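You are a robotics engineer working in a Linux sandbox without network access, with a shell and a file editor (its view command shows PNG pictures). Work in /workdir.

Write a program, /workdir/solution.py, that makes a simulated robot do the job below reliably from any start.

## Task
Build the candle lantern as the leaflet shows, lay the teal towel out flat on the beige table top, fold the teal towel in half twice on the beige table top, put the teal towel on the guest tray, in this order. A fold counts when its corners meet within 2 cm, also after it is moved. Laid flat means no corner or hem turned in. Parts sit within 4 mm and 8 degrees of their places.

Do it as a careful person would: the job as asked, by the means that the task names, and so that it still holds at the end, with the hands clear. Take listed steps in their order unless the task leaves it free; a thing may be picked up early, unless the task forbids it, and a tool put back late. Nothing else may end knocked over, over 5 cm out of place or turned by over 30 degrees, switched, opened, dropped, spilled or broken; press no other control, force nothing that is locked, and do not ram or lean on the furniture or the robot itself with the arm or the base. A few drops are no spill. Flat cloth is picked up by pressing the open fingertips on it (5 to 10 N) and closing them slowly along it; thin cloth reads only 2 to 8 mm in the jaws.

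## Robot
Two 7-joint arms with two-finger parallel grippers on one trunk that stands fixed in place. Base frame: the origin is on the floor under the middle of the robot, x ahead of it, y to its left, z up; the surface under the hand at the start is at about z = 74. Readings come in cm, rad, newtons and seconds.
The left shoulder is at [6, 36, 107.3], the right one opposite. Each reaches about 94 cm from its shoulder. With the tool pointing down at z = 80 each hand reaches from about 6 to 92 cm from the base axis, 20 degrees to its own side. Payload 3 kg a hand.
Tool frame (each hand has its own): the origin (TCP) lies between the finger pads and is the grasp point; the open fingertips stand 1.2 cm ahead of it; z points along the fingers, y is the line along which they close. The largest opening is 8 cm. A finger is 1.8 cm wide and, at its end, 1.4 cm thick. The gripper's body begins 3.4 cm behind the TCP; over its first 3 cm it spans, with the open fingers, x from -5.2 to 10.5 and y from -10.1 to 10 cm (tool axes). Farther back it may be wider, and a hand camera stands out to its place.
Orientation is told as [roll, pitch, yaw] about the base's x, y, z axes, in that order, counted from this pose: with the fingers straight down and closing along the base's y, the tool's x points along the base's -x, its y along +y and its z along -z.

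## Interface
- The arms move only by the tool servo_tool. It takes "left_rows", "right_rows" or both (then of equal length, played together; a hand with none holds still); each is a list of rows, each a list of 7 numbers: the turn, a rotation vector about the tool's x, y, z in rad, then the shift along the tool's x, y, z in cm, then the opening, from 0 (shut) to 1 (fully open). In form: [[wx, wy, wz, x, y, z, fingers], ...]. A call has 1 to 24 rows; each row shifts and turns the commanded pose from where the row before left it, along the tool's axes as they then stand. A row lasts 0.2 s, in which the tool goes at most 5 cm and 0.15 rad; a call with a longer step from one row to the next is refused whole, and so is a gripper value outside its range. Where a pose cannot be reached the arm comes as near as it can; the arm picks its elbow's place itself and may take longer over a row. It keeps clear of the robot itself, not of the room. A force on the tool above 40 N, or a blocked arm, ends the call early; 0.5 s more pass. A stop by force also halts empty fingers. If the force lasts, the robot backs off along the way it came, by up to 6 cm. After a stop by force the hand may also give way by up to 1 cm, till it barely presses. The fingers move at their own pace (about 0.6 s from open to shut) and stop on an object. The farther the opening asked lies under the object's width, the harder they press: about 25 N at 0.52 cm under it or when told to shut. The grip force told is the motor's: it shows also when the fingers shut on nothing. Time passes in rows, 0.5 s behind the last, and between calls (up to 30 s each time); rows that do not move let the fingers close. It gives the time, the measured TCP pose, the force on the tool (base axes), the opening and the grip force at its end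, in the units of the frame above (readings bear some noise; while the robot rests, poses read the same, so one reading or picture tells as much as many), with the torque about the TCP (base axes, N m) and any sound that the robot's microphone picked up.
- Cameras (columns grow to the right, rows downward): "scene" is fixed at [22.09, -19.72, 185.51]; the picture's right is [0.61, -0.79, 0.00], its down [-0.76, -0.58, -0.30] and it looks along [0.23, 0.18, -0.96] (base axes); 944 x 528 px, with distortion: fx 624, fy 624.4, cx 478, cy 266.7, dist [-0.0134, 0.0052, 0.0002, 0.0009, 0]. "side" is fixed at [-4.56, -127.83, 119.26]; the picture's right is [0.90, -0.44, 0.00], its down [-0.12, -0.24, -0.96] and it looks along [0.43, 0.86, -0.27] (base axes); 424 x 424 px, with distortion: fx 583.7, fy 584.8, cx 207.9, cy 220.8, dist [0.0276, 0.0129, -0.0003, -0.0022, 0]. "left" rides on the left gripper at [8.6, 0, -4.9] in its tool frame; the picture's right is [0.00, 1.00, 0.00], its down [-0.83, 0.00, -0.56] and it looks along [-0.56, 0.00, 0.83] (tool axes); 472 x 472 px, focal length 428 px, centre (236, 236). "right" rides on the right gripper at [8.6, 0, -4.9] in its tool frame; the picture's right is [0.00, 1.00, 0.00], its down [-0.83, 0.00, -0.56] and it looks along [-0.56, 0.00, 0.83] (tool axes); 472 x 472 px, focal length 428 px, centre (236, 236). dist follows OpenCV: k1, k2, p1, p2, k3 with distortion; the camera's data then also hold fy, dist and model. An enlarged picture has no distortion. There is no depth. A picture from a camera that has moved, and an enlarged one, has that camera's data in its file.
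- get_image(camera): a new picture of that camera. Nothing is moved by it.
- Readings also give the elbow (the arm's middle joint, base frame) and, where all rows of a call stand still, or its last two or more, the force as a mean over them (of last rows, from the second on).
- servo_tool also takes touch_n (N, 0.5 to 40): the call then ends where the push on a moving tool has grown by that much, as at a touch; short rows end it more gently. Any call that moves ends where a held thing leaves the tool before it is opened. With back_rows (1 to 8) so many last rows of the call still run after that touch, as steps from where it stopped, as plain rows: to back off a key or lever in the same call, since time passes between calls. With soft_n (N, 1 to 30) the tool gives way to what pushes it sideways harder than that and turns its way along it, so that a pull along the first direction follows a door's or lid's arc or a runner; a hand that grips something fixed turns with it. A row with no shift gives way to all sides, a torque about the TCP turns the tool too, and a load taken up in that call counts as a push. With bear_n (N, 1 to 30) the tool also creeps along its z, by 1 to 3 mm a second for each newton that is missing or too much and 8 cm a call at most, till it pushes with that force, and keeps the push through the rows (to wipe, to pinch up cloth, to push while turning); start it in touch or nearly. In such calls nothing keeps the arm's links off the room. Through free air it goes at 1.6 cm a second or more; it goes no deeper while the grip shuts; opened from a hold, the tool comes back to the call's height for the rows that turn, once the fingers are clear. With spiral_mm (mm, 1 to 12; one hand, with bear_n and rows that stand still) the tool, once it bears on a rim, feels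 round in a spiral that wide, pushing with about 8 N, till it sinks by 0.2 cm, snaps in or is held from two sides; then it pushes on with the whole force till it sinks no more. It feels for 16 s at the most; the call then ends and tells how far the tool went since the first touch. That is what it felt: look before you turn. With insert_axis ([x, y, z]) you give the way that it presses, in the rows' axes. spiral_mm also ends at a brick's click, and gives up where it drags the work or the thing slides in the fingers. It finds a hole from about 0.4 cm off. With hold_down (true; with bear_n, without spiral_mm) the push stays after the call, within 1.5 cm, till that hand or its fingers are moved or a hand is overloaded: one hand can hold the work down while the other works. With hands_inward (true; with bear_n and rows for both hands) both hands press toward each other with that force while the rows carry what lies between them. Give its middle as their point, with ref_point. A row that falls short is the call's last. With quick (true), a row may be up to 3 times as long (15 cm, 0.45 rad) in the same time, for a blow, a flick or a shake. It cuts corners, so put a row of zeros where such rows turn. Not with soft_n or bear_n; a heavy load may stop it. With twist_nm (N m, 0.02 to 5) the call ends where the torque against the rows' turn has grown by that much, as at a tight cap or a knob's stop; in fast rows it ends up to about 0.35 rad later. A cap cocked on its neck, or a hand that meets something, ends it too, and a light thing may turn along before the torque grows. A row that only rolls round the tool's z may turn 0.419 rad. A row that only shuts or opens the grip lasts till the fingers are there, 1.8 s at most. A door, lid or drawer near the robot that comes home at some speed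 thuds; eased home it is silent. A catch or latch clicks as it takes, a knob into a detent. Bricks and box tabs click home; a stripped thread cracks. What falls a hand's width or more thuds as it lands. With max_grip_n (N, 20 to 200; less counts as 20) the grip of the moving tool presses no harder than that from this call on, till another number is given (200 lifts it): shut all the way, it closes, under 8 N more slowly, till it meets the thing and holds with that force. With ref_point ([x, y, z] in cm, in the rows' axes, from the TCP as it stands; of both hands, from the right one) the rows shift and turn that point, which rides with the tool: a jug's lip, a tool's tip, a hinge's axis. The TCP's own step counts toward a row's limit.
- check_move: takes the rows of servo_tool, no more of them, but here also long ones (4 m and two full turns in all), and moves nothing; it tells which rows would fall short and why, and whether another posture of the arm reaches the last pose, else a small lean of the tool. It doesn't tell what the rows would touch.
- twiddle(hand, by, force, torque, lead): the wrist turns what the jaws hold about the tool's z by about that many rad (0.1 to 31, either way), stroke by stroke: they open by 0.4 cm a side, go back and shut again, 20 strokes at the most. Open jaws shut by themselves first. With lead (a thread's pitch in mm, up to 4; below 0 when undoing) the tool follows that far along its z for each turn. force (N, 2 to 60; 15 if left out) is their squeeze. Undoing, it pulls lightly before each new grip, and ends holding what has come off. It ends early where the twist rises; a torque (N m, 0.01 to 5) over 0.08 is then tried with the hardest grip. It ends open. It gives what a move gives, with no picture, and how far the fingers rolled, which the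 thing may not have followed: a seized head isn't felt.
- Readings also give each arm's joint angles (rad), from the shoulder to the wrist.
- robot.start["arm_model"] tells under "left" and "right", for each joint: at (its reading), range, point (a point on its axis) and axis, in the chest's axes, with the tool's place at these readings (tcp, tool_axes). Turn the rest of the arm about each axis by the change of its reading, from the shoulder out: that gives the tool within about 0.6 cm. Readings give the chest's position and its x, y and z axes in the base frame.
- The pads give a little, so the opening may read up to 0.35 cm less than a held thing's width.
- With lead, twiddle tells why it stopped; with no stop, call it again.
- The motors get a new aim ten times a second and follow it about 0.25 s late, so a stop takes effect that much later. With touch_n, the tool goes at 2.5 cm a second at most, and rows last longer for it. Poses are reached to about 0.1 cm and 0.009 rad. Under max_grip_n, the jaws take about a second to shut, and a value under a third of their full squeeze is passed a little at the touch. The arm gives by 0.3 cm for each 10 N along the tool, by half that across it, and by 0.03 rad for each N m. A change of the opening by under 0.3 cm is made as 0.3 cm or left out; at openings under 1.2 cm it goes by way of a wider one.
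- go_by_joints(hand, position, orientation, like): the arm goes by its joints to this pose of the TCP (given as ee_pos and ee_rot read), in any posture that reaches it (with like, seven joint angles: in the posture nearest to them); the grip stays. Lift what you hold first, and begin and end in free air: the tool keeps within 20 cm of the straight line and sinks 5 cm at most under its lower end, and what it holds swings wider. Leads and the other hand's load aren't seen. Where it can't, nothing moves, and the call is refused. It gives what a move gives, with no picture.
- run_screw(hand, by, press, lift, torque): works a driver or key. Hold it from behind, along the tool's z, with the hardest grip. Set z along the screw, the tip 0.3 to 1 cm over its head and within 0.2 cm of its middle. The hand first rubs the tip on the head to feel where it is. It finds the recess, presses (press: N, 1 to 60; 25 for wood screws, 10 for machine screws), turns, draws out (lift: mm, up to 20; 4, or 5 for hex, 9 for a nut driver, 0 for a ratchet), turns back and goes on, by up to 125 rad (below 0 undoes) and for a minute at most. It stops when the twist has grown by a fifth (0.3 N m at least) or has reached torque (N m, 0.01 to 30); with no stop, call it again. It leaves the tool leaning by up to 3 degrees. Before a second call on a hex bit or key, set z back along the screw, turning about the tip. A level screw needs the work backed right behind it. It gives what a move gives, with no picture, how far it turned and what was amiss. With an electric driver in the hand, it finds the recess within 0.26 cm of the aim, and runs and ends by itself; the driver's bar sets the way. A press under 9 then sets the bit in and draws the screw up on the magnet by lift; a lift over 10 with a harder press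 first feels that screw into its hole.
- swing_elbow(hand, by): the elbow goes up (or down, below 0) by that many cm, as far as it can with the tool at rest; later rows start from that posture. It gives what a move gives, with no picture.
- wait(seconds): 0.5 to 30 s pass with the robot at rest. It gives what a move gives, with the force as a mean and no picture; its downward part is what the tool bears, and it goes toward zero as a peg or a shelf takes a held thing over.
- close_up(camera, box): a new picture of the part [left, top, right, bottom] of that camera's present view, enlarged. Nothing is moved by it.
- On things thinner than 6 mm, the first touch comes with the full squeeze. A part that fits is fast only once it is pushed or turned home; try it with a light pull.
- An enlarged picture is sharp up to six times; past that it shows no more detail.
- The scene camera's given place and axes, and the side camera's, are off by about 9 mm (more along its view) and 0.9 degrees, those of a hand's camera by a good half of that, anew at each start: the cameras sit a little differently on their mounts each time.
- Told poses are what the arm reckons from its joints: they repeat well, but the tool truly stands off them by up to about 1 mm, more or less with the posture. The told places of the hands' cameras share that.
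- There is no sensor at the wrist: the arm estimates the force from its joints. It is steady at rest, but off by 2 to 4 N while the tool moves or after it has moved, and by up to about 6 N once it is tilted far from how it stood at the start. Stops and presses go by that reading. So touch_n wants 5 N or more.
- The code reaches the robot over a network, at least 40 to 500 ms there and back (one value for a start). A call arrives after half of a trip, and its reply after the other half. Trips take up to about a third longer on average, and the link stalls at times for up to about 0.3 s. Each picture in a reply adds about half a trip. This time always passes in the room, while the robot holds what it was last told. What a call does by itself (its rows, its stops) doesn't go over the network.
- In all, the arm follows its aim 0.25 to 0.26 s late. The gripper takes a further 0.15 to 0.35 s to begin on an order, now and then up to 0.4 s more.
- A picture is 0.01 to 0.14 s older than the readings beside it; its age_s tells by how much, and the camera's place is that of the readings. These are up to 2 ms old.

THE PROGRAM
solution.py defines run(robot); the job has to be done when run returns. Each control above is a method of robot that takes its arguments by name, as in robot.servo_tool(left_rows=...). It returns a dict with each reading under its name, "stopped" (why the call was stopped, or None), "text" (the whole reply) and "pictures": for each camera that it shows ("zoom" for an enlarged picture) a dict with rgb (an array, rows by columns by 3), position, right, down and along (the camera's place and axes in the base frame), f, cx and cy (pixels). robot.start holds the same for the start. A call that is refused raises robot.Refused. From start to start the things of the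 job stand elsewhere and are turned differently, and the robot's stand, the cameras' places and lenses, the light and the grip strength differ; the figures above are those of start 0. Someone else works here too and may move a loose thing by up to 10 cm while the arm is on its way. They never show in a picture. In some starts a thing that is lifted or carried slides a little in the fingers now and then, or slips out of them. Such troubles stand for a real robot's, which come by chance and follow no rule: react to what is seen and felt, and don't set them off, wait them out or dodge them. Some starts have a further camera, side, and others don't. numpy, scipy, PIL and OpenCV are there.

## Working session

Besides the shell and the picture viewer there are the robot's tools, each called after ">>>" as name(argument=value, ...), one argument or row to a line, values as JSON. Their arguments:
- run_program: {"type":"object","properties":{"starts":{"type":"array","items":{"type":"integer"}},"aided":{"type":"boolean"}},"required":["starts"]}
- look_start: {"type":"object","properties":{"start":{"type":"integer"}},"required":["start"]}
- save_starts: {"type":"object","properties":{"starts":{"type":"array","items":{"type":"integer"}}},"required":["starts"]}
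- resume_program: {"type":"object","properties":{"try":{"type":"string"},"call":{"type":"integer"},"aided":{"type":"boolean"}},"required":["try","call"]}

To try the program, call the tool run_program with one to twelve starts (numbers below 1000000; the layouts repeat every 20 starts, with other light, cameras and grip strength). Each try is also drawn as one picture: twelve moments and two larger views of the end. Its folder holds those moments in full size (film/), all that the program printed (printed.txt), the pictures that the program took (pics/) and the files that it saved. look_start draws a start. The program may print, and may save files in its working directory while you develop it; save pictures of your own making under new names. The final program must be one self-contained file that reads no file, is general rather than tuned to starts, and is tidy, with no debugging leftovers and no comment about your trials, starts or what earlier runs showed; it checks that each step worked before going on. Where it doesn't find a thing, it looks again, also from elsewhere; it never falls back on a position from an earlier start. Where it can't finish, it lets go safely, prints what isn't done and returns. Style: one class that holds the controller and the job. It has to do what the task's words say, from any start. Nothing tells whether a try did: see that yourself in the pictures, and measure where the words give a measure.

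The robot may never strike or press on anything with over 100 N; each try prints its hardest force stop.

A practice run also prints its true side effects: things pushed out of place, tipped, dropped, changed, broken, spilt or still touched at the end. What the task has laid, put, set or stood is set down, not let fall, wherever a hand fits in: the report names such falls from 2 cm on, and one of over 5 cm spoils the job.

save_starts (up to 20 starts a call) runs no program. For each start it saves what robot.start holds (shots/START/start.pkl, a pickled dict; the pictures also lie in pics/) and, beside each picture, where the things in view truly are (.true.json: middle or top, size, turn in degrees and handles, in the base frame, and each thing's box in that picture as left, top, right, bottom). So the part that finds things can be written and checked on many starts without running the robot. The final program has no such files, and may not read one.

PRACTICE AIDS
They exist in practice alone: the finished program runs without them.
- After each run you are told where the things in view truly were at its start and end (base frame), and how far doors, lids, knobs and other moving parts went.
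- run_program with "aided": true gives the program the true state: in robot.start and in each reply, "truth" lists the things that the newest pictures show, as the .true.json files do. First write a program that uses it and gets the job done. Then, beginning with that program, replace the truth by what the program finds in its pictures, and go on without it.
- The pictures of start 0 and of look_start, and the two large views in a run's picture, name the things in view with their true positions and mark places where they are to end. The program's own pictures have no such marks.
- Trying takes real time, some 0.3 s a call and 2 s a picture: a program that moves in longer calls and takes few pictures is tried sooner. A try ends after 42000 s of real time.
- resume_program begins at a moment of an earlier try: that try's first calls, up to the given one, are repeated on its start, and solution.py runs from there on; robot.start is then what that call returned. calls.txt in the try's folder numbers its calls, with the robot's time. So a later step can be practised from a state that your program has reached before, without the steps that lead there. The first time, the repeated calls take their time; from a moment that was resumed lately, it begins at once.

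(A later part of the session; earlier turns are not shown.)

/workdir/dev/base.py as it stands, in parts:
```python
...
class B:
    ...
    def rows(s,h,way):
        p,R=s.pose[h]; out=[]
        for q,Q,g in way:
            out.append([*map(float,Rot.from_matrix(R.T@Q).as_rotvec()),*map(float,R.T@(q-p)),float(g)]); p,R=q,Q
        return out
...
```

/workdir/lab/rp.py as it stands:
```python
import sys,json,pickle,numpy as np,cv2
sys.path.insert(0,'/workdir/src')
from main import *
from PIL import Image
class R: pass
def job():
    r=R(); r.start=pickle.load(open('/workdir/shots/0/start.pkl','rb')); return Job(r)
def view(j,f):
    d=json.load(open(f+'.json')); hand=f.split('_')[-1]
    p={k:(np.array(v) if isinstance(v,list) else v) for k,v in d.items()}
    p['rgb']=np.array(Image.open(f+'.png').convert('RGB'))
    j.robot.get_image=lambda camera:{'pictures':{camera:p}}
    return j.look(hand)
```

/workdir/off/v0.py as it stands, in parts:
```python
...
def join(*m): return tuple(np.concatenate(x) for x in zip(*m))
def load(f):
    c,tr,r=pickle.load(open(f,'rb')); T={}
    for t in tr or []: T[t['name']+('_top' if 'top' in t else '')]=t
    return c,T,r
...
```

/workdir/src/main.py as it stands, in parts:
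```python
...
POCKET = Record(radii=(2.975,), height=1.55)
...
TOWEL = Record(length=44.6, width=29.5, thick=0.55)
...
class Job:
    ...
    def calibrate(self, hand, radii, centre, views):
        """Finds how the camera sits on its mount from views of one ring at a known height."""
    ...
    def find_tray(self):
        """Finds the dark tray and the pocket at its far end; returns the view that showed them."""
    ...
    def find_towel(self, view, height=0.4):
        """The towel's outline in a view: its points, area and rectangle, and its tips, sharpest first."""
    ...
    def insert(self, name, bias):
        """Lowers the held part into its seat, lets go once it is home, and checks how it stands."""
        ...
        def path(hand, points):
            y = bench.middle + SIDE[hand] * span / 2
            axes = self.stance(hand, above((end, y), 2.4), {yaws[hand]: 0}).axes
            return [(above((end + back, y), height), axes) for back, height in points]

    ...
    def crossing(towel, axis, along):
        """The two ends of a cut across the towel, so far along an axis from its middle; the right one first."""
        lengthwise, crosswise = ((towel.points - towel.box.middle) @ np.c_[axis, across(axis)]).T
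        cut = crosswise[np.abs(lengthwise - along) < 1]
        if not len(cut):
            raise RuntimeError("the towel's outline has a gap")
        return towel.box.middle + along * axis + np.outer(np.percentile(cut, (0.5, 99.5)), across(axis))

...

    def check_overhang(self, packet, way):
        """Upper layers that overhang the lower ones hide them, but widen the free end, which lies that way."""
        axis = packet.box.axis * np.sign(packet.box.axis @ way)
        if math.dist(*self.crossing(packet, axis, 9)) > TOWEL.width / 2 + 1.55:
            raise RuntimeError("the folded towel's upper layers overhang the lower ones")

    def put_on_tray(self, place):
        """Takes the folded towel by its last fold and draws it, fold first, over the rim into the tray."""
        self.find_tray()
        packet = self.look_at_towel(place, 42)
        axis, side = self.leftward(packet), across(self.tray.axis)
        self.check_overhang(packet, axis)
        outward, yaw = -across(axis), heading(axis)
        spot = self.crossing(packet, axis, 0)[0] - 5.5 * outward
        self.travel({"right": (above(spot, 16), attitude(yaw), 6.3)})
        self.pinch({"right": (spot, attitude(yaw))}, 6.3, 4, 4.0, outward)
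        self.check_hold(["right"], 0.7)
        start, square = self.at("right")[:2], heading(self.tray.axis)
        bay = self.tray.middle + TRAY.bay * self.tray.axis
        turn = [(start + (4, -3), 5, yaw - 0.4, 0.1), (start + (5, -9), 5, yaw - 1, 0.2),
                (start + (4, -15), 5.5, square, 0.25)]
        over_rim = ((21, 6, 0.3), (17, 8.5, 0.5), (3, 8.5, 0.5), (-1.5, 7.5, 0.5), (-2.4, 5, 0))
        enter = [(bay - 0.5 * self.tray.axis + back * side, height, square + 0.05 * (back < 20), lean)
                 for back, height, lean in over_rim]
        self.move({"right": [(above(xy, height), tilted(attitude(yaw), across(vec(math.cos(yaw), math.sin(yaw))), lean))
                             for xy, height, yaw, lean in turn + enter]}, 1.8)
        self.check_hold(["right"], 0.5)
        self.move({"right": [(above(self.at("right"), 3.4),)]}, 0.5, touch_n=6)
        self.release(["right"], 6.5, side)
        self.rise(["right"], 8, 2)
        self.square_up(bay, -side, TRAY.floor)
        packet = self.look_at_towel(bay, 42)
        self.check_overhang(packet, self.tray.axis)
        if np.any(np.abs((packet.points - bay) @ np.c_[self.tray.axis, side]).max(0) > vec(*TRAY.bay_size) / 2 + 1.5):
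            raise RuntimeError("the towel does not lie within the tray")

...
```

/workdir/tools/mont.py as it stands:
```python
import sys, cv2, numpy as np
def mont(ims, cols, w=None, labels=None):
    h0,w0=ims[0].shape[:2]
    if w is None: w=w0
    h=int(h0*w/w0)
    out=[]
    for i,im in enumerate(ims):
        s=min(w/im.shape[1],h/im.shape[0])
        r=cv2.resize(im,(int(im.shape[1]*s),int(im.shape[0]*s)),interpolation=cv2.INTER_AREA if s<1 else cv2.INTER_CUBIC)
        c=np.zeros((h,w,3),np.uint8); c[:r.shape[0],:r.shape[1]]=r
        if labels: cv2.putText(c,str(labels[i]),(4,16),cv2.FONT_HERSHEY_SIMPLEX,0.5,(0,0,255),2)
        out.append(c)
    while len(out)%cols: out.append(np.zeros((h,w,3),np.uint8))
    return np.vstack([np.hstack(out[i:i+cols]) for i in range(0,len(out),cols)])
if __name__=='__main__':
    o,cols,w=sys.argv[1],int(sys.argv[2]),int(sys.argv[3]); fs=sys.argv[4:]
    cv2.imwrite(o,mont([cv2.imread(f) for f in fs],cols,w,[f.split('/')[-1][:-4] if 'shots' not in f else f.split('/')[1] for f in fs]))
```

```bash
cd /workdir && python3 - <<'EOF'
import itertools,math
K={580:[[56.7,-41.0,75.3],[56.4,-40.1,75.7],[56.6,-41.0,76.5],[55.9,-40.8,74.9]],
581:[[55.9,-34.4,76.1],[56.0,-35.3,75.4],[54.9,-35.5,74.9],[55.9,-35.5,76.9]],
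582:[[52.4,-32.3,76.4],[51.6,-32.6,75.5],[50.6,-32.2,74.9],[51.6,-32.9,76.9]],
583:[[67.3,-36.1,76.3],[66.6,-36.4,74.9],[65.7,-35.9,74.9],[67.1,-37.1,77.3]],
584:[[51.2,-24.9,75.9],[51.6,-25.3,75.5],[51.5,-24.9,74.9],[50.8,-25.5,77.3]],
585:[[67.2,-31.7,76.4],[67.6,-32.6,75.4],[66.8,-32.5,74.9],[66.9,-32.5,76.9]],
586:[[66.5,-30.3,76.0],[66.4,-30.6,75.5],[66.1,-30.9,74.9],[66.3,-30.7,76.6]],
587:[[62.6,-30.7,75.6],[62.6,-30.3,76.4],[62.2,-31.1,77.2],[62.3,-31.0,74.9]],
588:[[51.0,-26.2,76.3],[51.3,-26.6,75.5],[51.0,-26.9,74.9],[50.6,-27.3,77.4]],
589:[[61.7,-35.0,75.6],[62.3,-35.7,75.5],[61.5,-35.7,74.9],[61.4,-35.5,77.0]],
590:[[61.4,-40.2,77.0],[60.8,-40.2,74.9],[61.2,-39.9,75.5],[61.7,-39.3,76.7]],
591:[[61.3,-25.2,75.8],[61.5,-27.8,75.5],[61.3,-26.7,74.9],[61.6,-26.3,77.1]]}
for s,k in K.items():
    print(s,'xy %.2f'%max(math.dist(a[:2],b[:2]) for a,b in itertools.combinations(k,2)),'3d %.2f'%max(math.dist(a,b) for a,b in itertools.combinations(k,2)))
EOF
cat lab/n4.py; ls runs/068_start591 runs/068_start591/film; ls runs/068_start591/pics | tail -24
```

```text
580 xy 0.95 3d 1.76
581 xy 1.49 3d 2.24
582 xy 1.80 3d 2.35
583 xy 1.84 3d 3.03
584 xy 0.92 3d 2.57
585 xy 0.98 3d 2.00
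586 xy 0.72 3d 1.72
587 xy 0.89 3d 2.30
588 xy 1.17 3d 2.56
589 xy 0.92 3d 2.11
590 xy 1.27 3d 2.20
591 xy 2.61 3d 2.62
import sys,glob,os; sys.path.insert(0,'/workdir/lab')
from rp import *
for d in [d for r in sys.argv[1:] for d in sorted(glob.glob(f'/workdir/runs/{r}_start*'))]:
    P=open(d+'/printed.txt').read()
    if 'Done: the' not in P: continue
    fs=sorted(glob.glob(d+'/pics/*_right.png'),key=lambda f:int(os.path.basename(f).split('_')[0])); fs=[f[:-4] for f in fs]
    j=job(); view(j,fs[1]); packet=j.find_towel(view(j,fs[-1]))
    inward = across(packet.box.axis) * np.sign(across(packet.box.axis) @ (0,-1))
    ways = np.array([inward, -across(inward)])
    tip = packet.box.middle - vec(packet.box.width, packet.box.length) / 2 @ ways
    v=view(j,fs[-2])
    try:
        c=j.find_corners(v,above(tip,2.6),ways); c=j.find_corners(v,above(c.outer,2.6),ways)
        print(d[-12:],'spread %.2f step %.2f'%(c.spread,c.step),'width %.2f'%(math.dist(*j.crossing(packet,packet.box.axis*np.sign(packet.box.axis[0]),9))-14.75),'<<<' if c.step>1.9 else '')
    except Exception as e: print(d,repr(e))
runs/068_start591:
calls.txt
film
film.png
pics
printed.txt
solution.py

runs/068_start591/film:
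00_0s.png
01_38s.png
02_64s.png
03_105s.png
04_147s.png
05_210s.png
06_269s.png
07_373s.png
08_468s.png
09_649s.png
10_760s.png
11_870s.png
381_right.json
381_right.png
391_right.json
391_right.png
401_right.json
401_right.png
412_right.json
412_right.png
418_right.json
418_right.png
420_right.json
420_right.png
422_right.json
422_right.png
435_right.json
435_right.png
437_right.json
437_right.png
448_right.json
448_right.png
454_right.json
454_right.png
456_right.json
456_right.png
```

```bash
cd /workdir && python3 lab/n4.py 068; python3 tools/mont.py /tmp/m.png 4 380 runs/068_start591/pics/{391,401,412,418,420,422,454,456}_right.png; ls runs/068_start591/pics | grep png | tail -20 | tr '\n' ' '
```

```text
068_start580 spread 1.49 step 0.00 width 0.58 
068_start581 spread 1.56 step 0.00 width 0.45 
068_start582 spread 1.01 step 0.00 width -0.48 
068_start583 spread 1.45 step 0.00 width -0.14 
068_start584 spread 2.28 step 0.00 width -0.04 
068_start585 spread 1.20 step 0.85 width 0.64 
068_start586 spread 1.02 step 0.00 width -0.12 
068_start587 spread 1.26 step 0.00 width 0.10 
068_start588 spread 1.15 step 0.00 width 0.15 
068_start589 spread 0.90 step 0.90 width 0.36 
068_start590 spread 1.29 step 0.00 width 0.33 
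068_start591 spread 1.63 step 0.00 width 0.84 
295_left.png 297_left.png 313_right.png 315_right.png 332_right.png 350_right.png 364_right.png 379_right.png 381_right.png 391_right.png 401_right.png 412_right.png 418_right.png 420_right.png 422_right.png 435_right.png 437_right.png 448_right.png 454_right.png 456_right.png 
```

View /tmp/m.png

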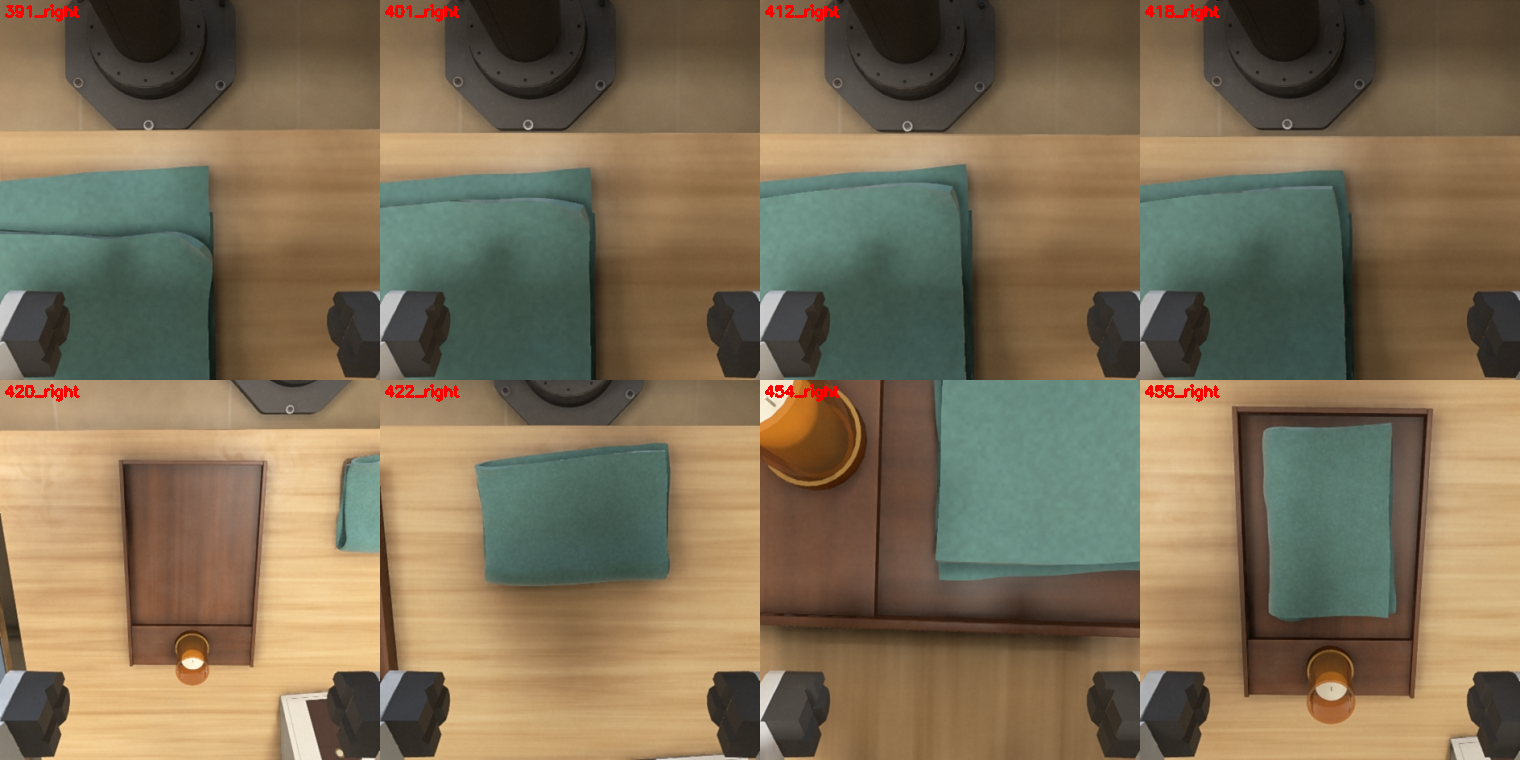

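```bash
cd /workdir && nproc && ls runs | cut -c1-3 | uniq -c | tail -24 | tr '\n' ';' && cat > lab/wd.py <<'EOF'
import sys,glob,os,pickle; sys.path.insert(0,'/workdir/lab')
from rp import *
from multiprocessing import Pool
cv2.setNumThreads(1)
def one(d):
    fs=sorted(glob.glob(d+'/pics/*_right.png'),key=lambda f:int(os.path.basename(f).split('_')[0])); fs=[f[:-4] for f in fs if not os.path.basename(f).startswith('000')]
    if len(fs)<12: return d,None
    j=job(); j.state['right_finger_gap']=8
    try:
        v0=view(j,fs[0]); j.views_from=lambda h,p:[v0]; j.find_tray()
        vs=[view(j,f) for f in fs[1:10]]; vs=[v for v in vs if np.linalg.norm(v.picture['position']-j.pocket)<27]
        ok=j.calibrate('right',POCKET.radii,j.pocket,[v0]+vs)
    except Exception as e: return d,None
    out=[]
    for f in fs[10:]:
        p=json.load(open(f+'.json'))
        if not 108<p['position'][2]<122: continue
        t=j.find_towel(view(j,f))
        if t and t.whole and 20<t.box.length<26 and 13<t.box.width<18 and t.area>0.85*t.box.length*t.box.width:
            out.append((f,t.points,t.box))
    return d,(ok,j.mount['right'],j.wood,j.dazzled,out,fs)
if __name__=='__main__':
    ds=[d for r in sys.argv[1:] for d in sorted(glob.glob(f'/workdir/runs/{r}_start*'))]
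    with Pool(4) as p: R_=dict(p.map(one,ds))
    pickle.dump(R_,open('/tmp/wd.pkl','wb'))
EOF
time python3 lab/wd.py 047 050 056 057 063 068
cat > lab/wd2.py <<'EOF'
import sys,pickle,os; sys.path.insert(0,'/workdir/lab')
from rp import *
D=pickle.load(open('/tmp/wd.pkl','rb'))
for d,r in D.items():
    if not r: continue
    s=d[-12:].replace('_start',' ')+' '
    for f,pts,box in r[4]:
        t=Record(points=pts,box=box); tray=abs(box.axis[0])>0.7
        ax=box.axis*np.sign(box.axis[0] if tray else box.axis[1])
        w=[math.dist(*Job.crossing(t,ax,a))-14.75 for a in(-8,0,8)]
        s+=('| y' if tray else '| T')+' %.1f %.1f %.2f '%tuple(w)
    print(s)
EOF
python3 lab/wd2.py
```

```text
2
     12 040;     12 041;     12 042;     12 043;     12 044;     12 045;     12 046;     12 047;     12 048;     12 049;     12 050;     12 056;     12 057;      1 058;      1 059;      1 060;      1 061;      1 062;     12 063;      6 064;     10 065;     10 066;      3 067;     12 068;050 500 | T 0.0 0.9 0.85 | T -0.1 0.4 0.25 | y 0.1 0.5 0.90 | y 0.2 0.4 0.05 
050 502 | T 0.0 0.7 0.86 | T 0.1 0.6 0.29 | y -0.1 -0.1 0.85 | y 0.0 0.6 0.30 
050 504 | T -0.3 0.3 0.66 | T -0.1 0.3 0.25 | y -0.3 -0.8 0.65 | y -0.3 -0.0 0.14 
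050 506 | T -0.1 0.9 1.45 | T 0.0 0.3 0.25 | y 0.1 0.2 1.26 | y 0.1 0.3 0.14 
050 508 | T 0.3 1.1 1.05 | T 0.3 0.7 0.46 | y -0.1 -0.2 0.88 | y -0.0 0.3 0.27 
050 509 | T 0.0 0.7 0.86 | T 0.0 0.7 0.45 | y -0.1 -0.5 0.85 | y -0.1 0.3 -0.15 
050 510 | T -0.4 0.9 1.05 | T -0.1 0.3 -0.13 | y 0.1 -0.3 0.66 | y -0.1 0.3 -0.09 
050 512 | T 0.1 1.1 1.88 | T 0.3 0.4 -0.33 | y 0.2 -0.3 0.47 | y 0.1 0.3 -0.23 
050 513 | T 1.1 1.7 1.65 | T 0.5 0.7 1.45 | T 0.3 0.6 0.47 | y 0.2 0.3 1.32 | y 0.3 0.7 0.78 
050 518 | T -0.0 1.1 0.73 | T -0.1 0.6 0.06 | y -0.2 -0.3 0.73 | y -0.1 0.1 -0.09 
050 519 | T -0.1 0.6 0.86 | T 0.1 0.5 0.66 | y -0.0 -0.3 0.86 | y -0.1 0.1 0.10 
056 515 
056 521 | T 0.1 0.9 1.05 | T 0.0 0.7 0.68 | y 0.1 -0.3 0.84 | y 0.1 0.1 0.17 
056 523 | T 0.1 1.2 1.47 | T 0.2 0.6 0.32 | y -0.1 -0.1 1.05 | y 0.1 0.5 0.56 
056 525 | T 0.3 0.9 0.87 | T 0.2 0.5 0.45 | y -0.0 -0.3 0.76 | y 0.0 -0.3 0.76 
056 527 | T -0.4 1.1 1.05 | T -0.2 0.6 0.26 | y -0.2 -0.5 0.42 | y -0.0 -0.3 -0.19 
056 528 | T 0.1 1.0 1.25 | T -0.6 0.5 1.28 | y 0.6 0.5 2.05 | y 0.9 0.6 2.05 
056 531 | T 0.1 0.6 0.93 | T 0.0 0.5 0.64 | y 0.2 -0.8 0.91 | y 0.2 -0.2 0.38 
056 532 | T -0.0 1.6 1.65 | T 0.1 0.4 -0.45 | y 0.2 0.4 0.65 | y 0.3 0.7 -0.26 
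056 534 | T 0.0 0.9 0.86 | T 0.3 0.7 0.38 | y 0.2 0.3 1.04 | y 0.0 0.5 0.25 
056 535 | T 0.5 0.9 0.86 | T 0.5 0.7 0.28 | y 0.3 0.5 1.02 | y 0.3 0.5 1.03 
056 536 | T 0.1 0.5 1.05 | T -0.0 -0.0 0.05 | y 0.0 -0.7 0.51 | y 0.1 0.1 0.23 
056 537 | T 0.1 1.0 1.07 | T 0.0 0.3 0.08 | y -0.4 -0.6 0.59 | y -0.3 -0.3 0.18 
057 515 | T 0.1 0.9 1.84 | T 0.1 0.3 -0.17 | y 0.1 -0.9 0.68 | y 0.2 0.3 0.36 
057 528 
057 540 | T 0.3 0.7 0.65 | T 0.3 0.5 0.23 | y -0.1 -0.7 0.12 | y -0.0 -0.3 -0.05 
057 542 | T 0.0 0.9 0.85 | T 0.1 0.7 0.10 | y 0.1 -0.8 0.67 | y 0.4 0.5 0.27 
057 544 | T 0.1 0.5 0.65 | T -0.1 0.6 0.52 | y 0.1 -0.3 0.47 | y 0.0 0.1 0.25 
057 546 | T 0.0 0.5 0.67 | T 0.1 0.5 0.10 | y -0.1 0.2 1.08 | y -0.0 0.7 0.39 
057 548 | T 0.3 0.7 1.04 | T 0.1 0.3 0.45 | y -0.1 0.3 0.87 | y -0.0 0.7 0.39 
057 549 | T 0.0 0.9 1.65 | T 0.1 0.3 0.08 | y 0.5 -0.0 0.63 | y 0.5 0.2 -0.14 
057 550 | T 0.2 0.9 1.05 | T 0.2 0.5 0.11 | y -0.3 -0.0 0.87 | y -0.3 0.2 -0.08 
057 553 | T 0.1 0.8 1.06 | T -0.3 0.7 1.42 | T 0.1 1.1 1.05 | T 0.2 0.5 0.08 | y -0.0 -0.1 0.75 | y 0.1 0.4 0.30 
057 558 | T -0.1 0.5 1.26 | T -0.0 0.1 0.11 | y -0.2 -0.7 0.64 | y -0.2 -0.2 -0.11 
057 559 | T -0.1 0.5 0.84 | T -0.1 0.3 0.45 | y 0.1 -0.6 0.65 | y 0.1 -0.1 0.25 
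063 561 | T -0.2 0.6 0.85 | T 0.1 0.6 0.25 | y -0.4 0.3 1.05 | y -0.4 0.5 0.65 
063 563 
063 564 | T -0.4 0.6 0.85 | T 0.0 0.3 0.09 | y 0.2 -0.5 0.49 | y 0.1 -0.2 0.05 
063 565 
063 567 | T -0.1 0.9 0.85 | T -0.1 0.6 0.58 | y -0.3 -0.7 0.40 | y -0.2 -0.1 0.02 
063 568 | T -0.0 1.5 1.05 | T 0.2 0.9 0.04 | y 0.1 0.3 0.65 | y 0.4 0.7 0.19 
063 571 | T 0.1 1.6 1.46 | T 0.0 0.5 0.14 | y 0.1 0.1 1.05 | y 0.3 0.5 0.06 
063 572 | T -0.1 0.6 0.85 | T -0.0 0.4 0.34 | y 0.0 -0.3 0.94 | y -0.1 0.1 0.45 
063 574 | T 0.0 1.4 1.47 | T 0.3 0.9 0.74 | y 0.4 0.5 1.63 | y 0.3 0.3 0.68 
063 576 | T -0.1 0.7 1.25 | T 0.0 0.4 0.34 | T 0.1 0.5 1.08 | T 0.1 0.4 0.33 | y 0.3 -0.3 0.88 | y 0.3 0.3 0.50 
063 577 | T 0.0 0.7 0.86 | T 0.1 0.7 0.52 | y 0.1 -0.1 0.93 | y 0.1 0.5 0.72 
063 579 | T -0.1 0.9 1.05 | T -0.2 0.3 0.29 | y 0.1 -0.2 1.00 | y 0.2 0.3 0.66 
068 580 | T 0.2 0.9 1.25 | T 0.3 0.7 0.43 | y 0.3 0.1 0.73 | y 0.4 0.3 0.02 
068 581 | T -0.1 0.7 1.26 | T -0.1 0.5 0.36 | y 0.1 0.2 1.11 | y 0.3 0.8 0.71 
068 582 | T 0.2 0.9 1.35 | T -0.3 0.9 1.23 | y 0.4 0.8 2.58 | y 0.4 0.8 2.45 | T 0.3 1.7 1.84 | T 0.3 0.7 0.09 | y 0.2 -0.4 0.45 | y 0.3 0.3 -0.34 
068 583 | T 0.0 0.9 1.43 | T 0.1 0.3 0.07 | y 0.3 0.3 0.66 | y 0.3 0.7 0.12 
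068 584 | T -0.3 0.7 1.08 | T -0.2 0.2 0.28 | y -0.1 -1.1 0.44 | y -0.0 -0.1 -0.00 
068 585 | T -0.1 0.6 1.25 | T -0.1 0.3 0.13 | y 0.1 -0.4 1.05 | y 0.1 0.5 0.27 
068 586 | T 0.3 0.9 0.85 | T 0.4 0.6 0.45 | y 0.1 -0.3 0.64 | y 0.3 0.4 -0.10 
068 587 | T -0.1 0.9 1.05 | T 0.1 0.8 0.71 | y -0.3 0.7 1.24 | y -0.1 0.6 0.25 
068 588 | T -0.2 0.9 1.25 | T 0.1 0.5 -0.11 | y -0.2 0.1 0.81 | y -0.0 0.6 0.07 
068 589 | T 0.1 1.1 1.66 | T 0.1 0.2 0.01 | y 0.3 0.2 0.87 | y 0.2 0.4 0.14 
068 590 | T 0.3 0.8 1.05 | T 0.1 0.6 1.05 | T 0.1 0.6 0.85 | y 0.2 0.4 1.05 | y 0.1 0.6 0.45 
068 591 | T 0.2 1.7 2.57 | T 0.3 1.0 1.12 | y -0.1 -0.4 1.05 | y 0.1 -0.1 0.86 
real	1m38.246s
user	2m55.668s
sys	0m14.475s
```

```bash
cd /workdir && cat > lab/wd3.py <<'EOF'
import sys,pickle,os; sys.path.insert(0,'/workdir/lab')
from rp import *
D=pickle.load(open('/tmp/wd.pkl','rb')); rows=[]
for d,r in D.items():
    if not r: continue
    L=r[4]
    for i,(f,pts,box) in enumerate(L[:-1]):
        if abs(box.axis[0])<0.7 and abs(L[i+1][2].axis[0])>0.7:
            t=Record(points=pts,box=box); ax=box.axis*np.sign(box.axis[1])
            w=[math.dist(*Job.crossing(t,ax,a))-14.75 for a in(-8,4,6,7,8,9,10)]
            rows.append((w[4],d[-12:],w,box.length))
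rows.sort(reverse=True)
print(len(rows))
for _,d,w,l in rows[:22]: print(d,' '.join('%5.2f'%x for x in w),'%.1f'%l)
EOF
python3 lab/wd3.py
```

```text
56
056_start528 -0.63  0.79  0.87  0.93  1.28  1.55  1.52 23.5
068_start582 -0.25  1.40  1.37  1.29  1.23  1.17  1.07 23.1
068_start591  0.28  1.08  0.94  1.08  1.12  1.26  1.23 23.2
068_start590  0.05  0.65  0.65  0.65  0.85  0.85  0.85 23.2
063_start574  0.25  0.80  0.70  0.69  0.74  0.76  0.80 23.5
068_start587  0.12  0.90  0.71  0.72  0.71  0.77  0.86 23.0
056_start521  0.03  0.68  0.85  0.71  0.68  0.74  0.87 23.3
050_start519  0.07  0.66  0.65  0.63  0.66  0.83  0.86 23.3
056_start531  0.04  0.45  0.27  0.33  0.64  0.65  0.46 23.3
063_start567 -0.14  0.68  0.41  0.38  0.58  0.71  0.68 23.3
063_start577  0.06  0.63  0.65  0.51  0.52  0.66  0.69 23.2
057_start544 -0.07  0.64  0.49  0.49  0.52  0.68  0.70 23.3
050_start513  0.28  0.34  0.28  0.30  0.47  0.67  0.83 23.6
050_start508  0.26  0.46  0.46  0.46  0.46  0.65  0.65 23.3
050_start509  0.05  0.46  0.44  0.30  0.45  0.64  0.65 23.2
057_start559 -0.11  0.30  0.29  0.30  0.45  0.59  0.51 23.3
056_start525  0.25  0.45  0.05  0.17  0.45  0.45  0.65 23.0
068_start586  0.45  0.65  0.25  0.25  0.45  0.65  0.65 23.2
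057_start548  0.09  0.48  0.28  0.11  0.45  0.64  0.66 23.1
068_start580  0.32  0.67  0.48  0.39  0.43  0.59  0.49 23.3
056_start534  0.25  0.66  0.32  0.28  0.38  0.67  0.83 23.4
068_start581 -0.11  0.38  0.34  0.36  0.36  0.44  0.54 23.4
```

```bash
cd /workdir && python3 - <<'EOF'
p='src/main.py'; s=open(p).read()
for old,new in [('def check_overhang(self, packet, way):','def check_overhang(self, packet, way, most):'),
 ('> TOWEL.width / 2 + 1.55:','> TOWEL.width / 2 + most:'),
 ('self.check_overhang(packet, axis)\n','self.check_overhang(packet, axis, 1.0)\n'),
 ('self.check_overhang(packet, self.tray.axis)\n','self.check_overhang(packet, self.tray.axis, 1.55)\n')]:
    assert s.count(old)==1,old
    s=s.replace(old,new)
open(p,'w').write(s)
EOF
diff src/main_v15.py src/main.py; cp src/main.py src/main_v16.py; cp src/main.py solution.py; timeout 500 python3 tools/mock.py 2 2>&1 | tail -4; cmp src/main.py solution.py && echo same
```

```text
1397c1397
<     def check_overhang(self, packet, way):
---
>     def check_overhang(self, packet, way, most):
1400c1400
<         if math.dist(*self.crossing(packet, axis, 9)) > TOWEL.width / 2 + 1.55:
---
>         if math.dist(*self.crossing(packet, axis, 9)) > TOWEL.width / 2 + most:
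1408c1408
<         self.check_overhang(packet, axis)
---
>         self.check_overhang(packet, axis, 1.0)
1429c1429
<         self.check_overhang(packet, self.tray.axis)
---
>         self.check_overhang(packet, self.tray.axis, 1.55)
The towel lies flat, 44.6 by 29.6 cm.
The folded towel's corners meet within 0.9 cm.
The folded towel's corners meet within 0.9 cm.
Done: the lantern is built and the folded towel lies on the tray.
same
```

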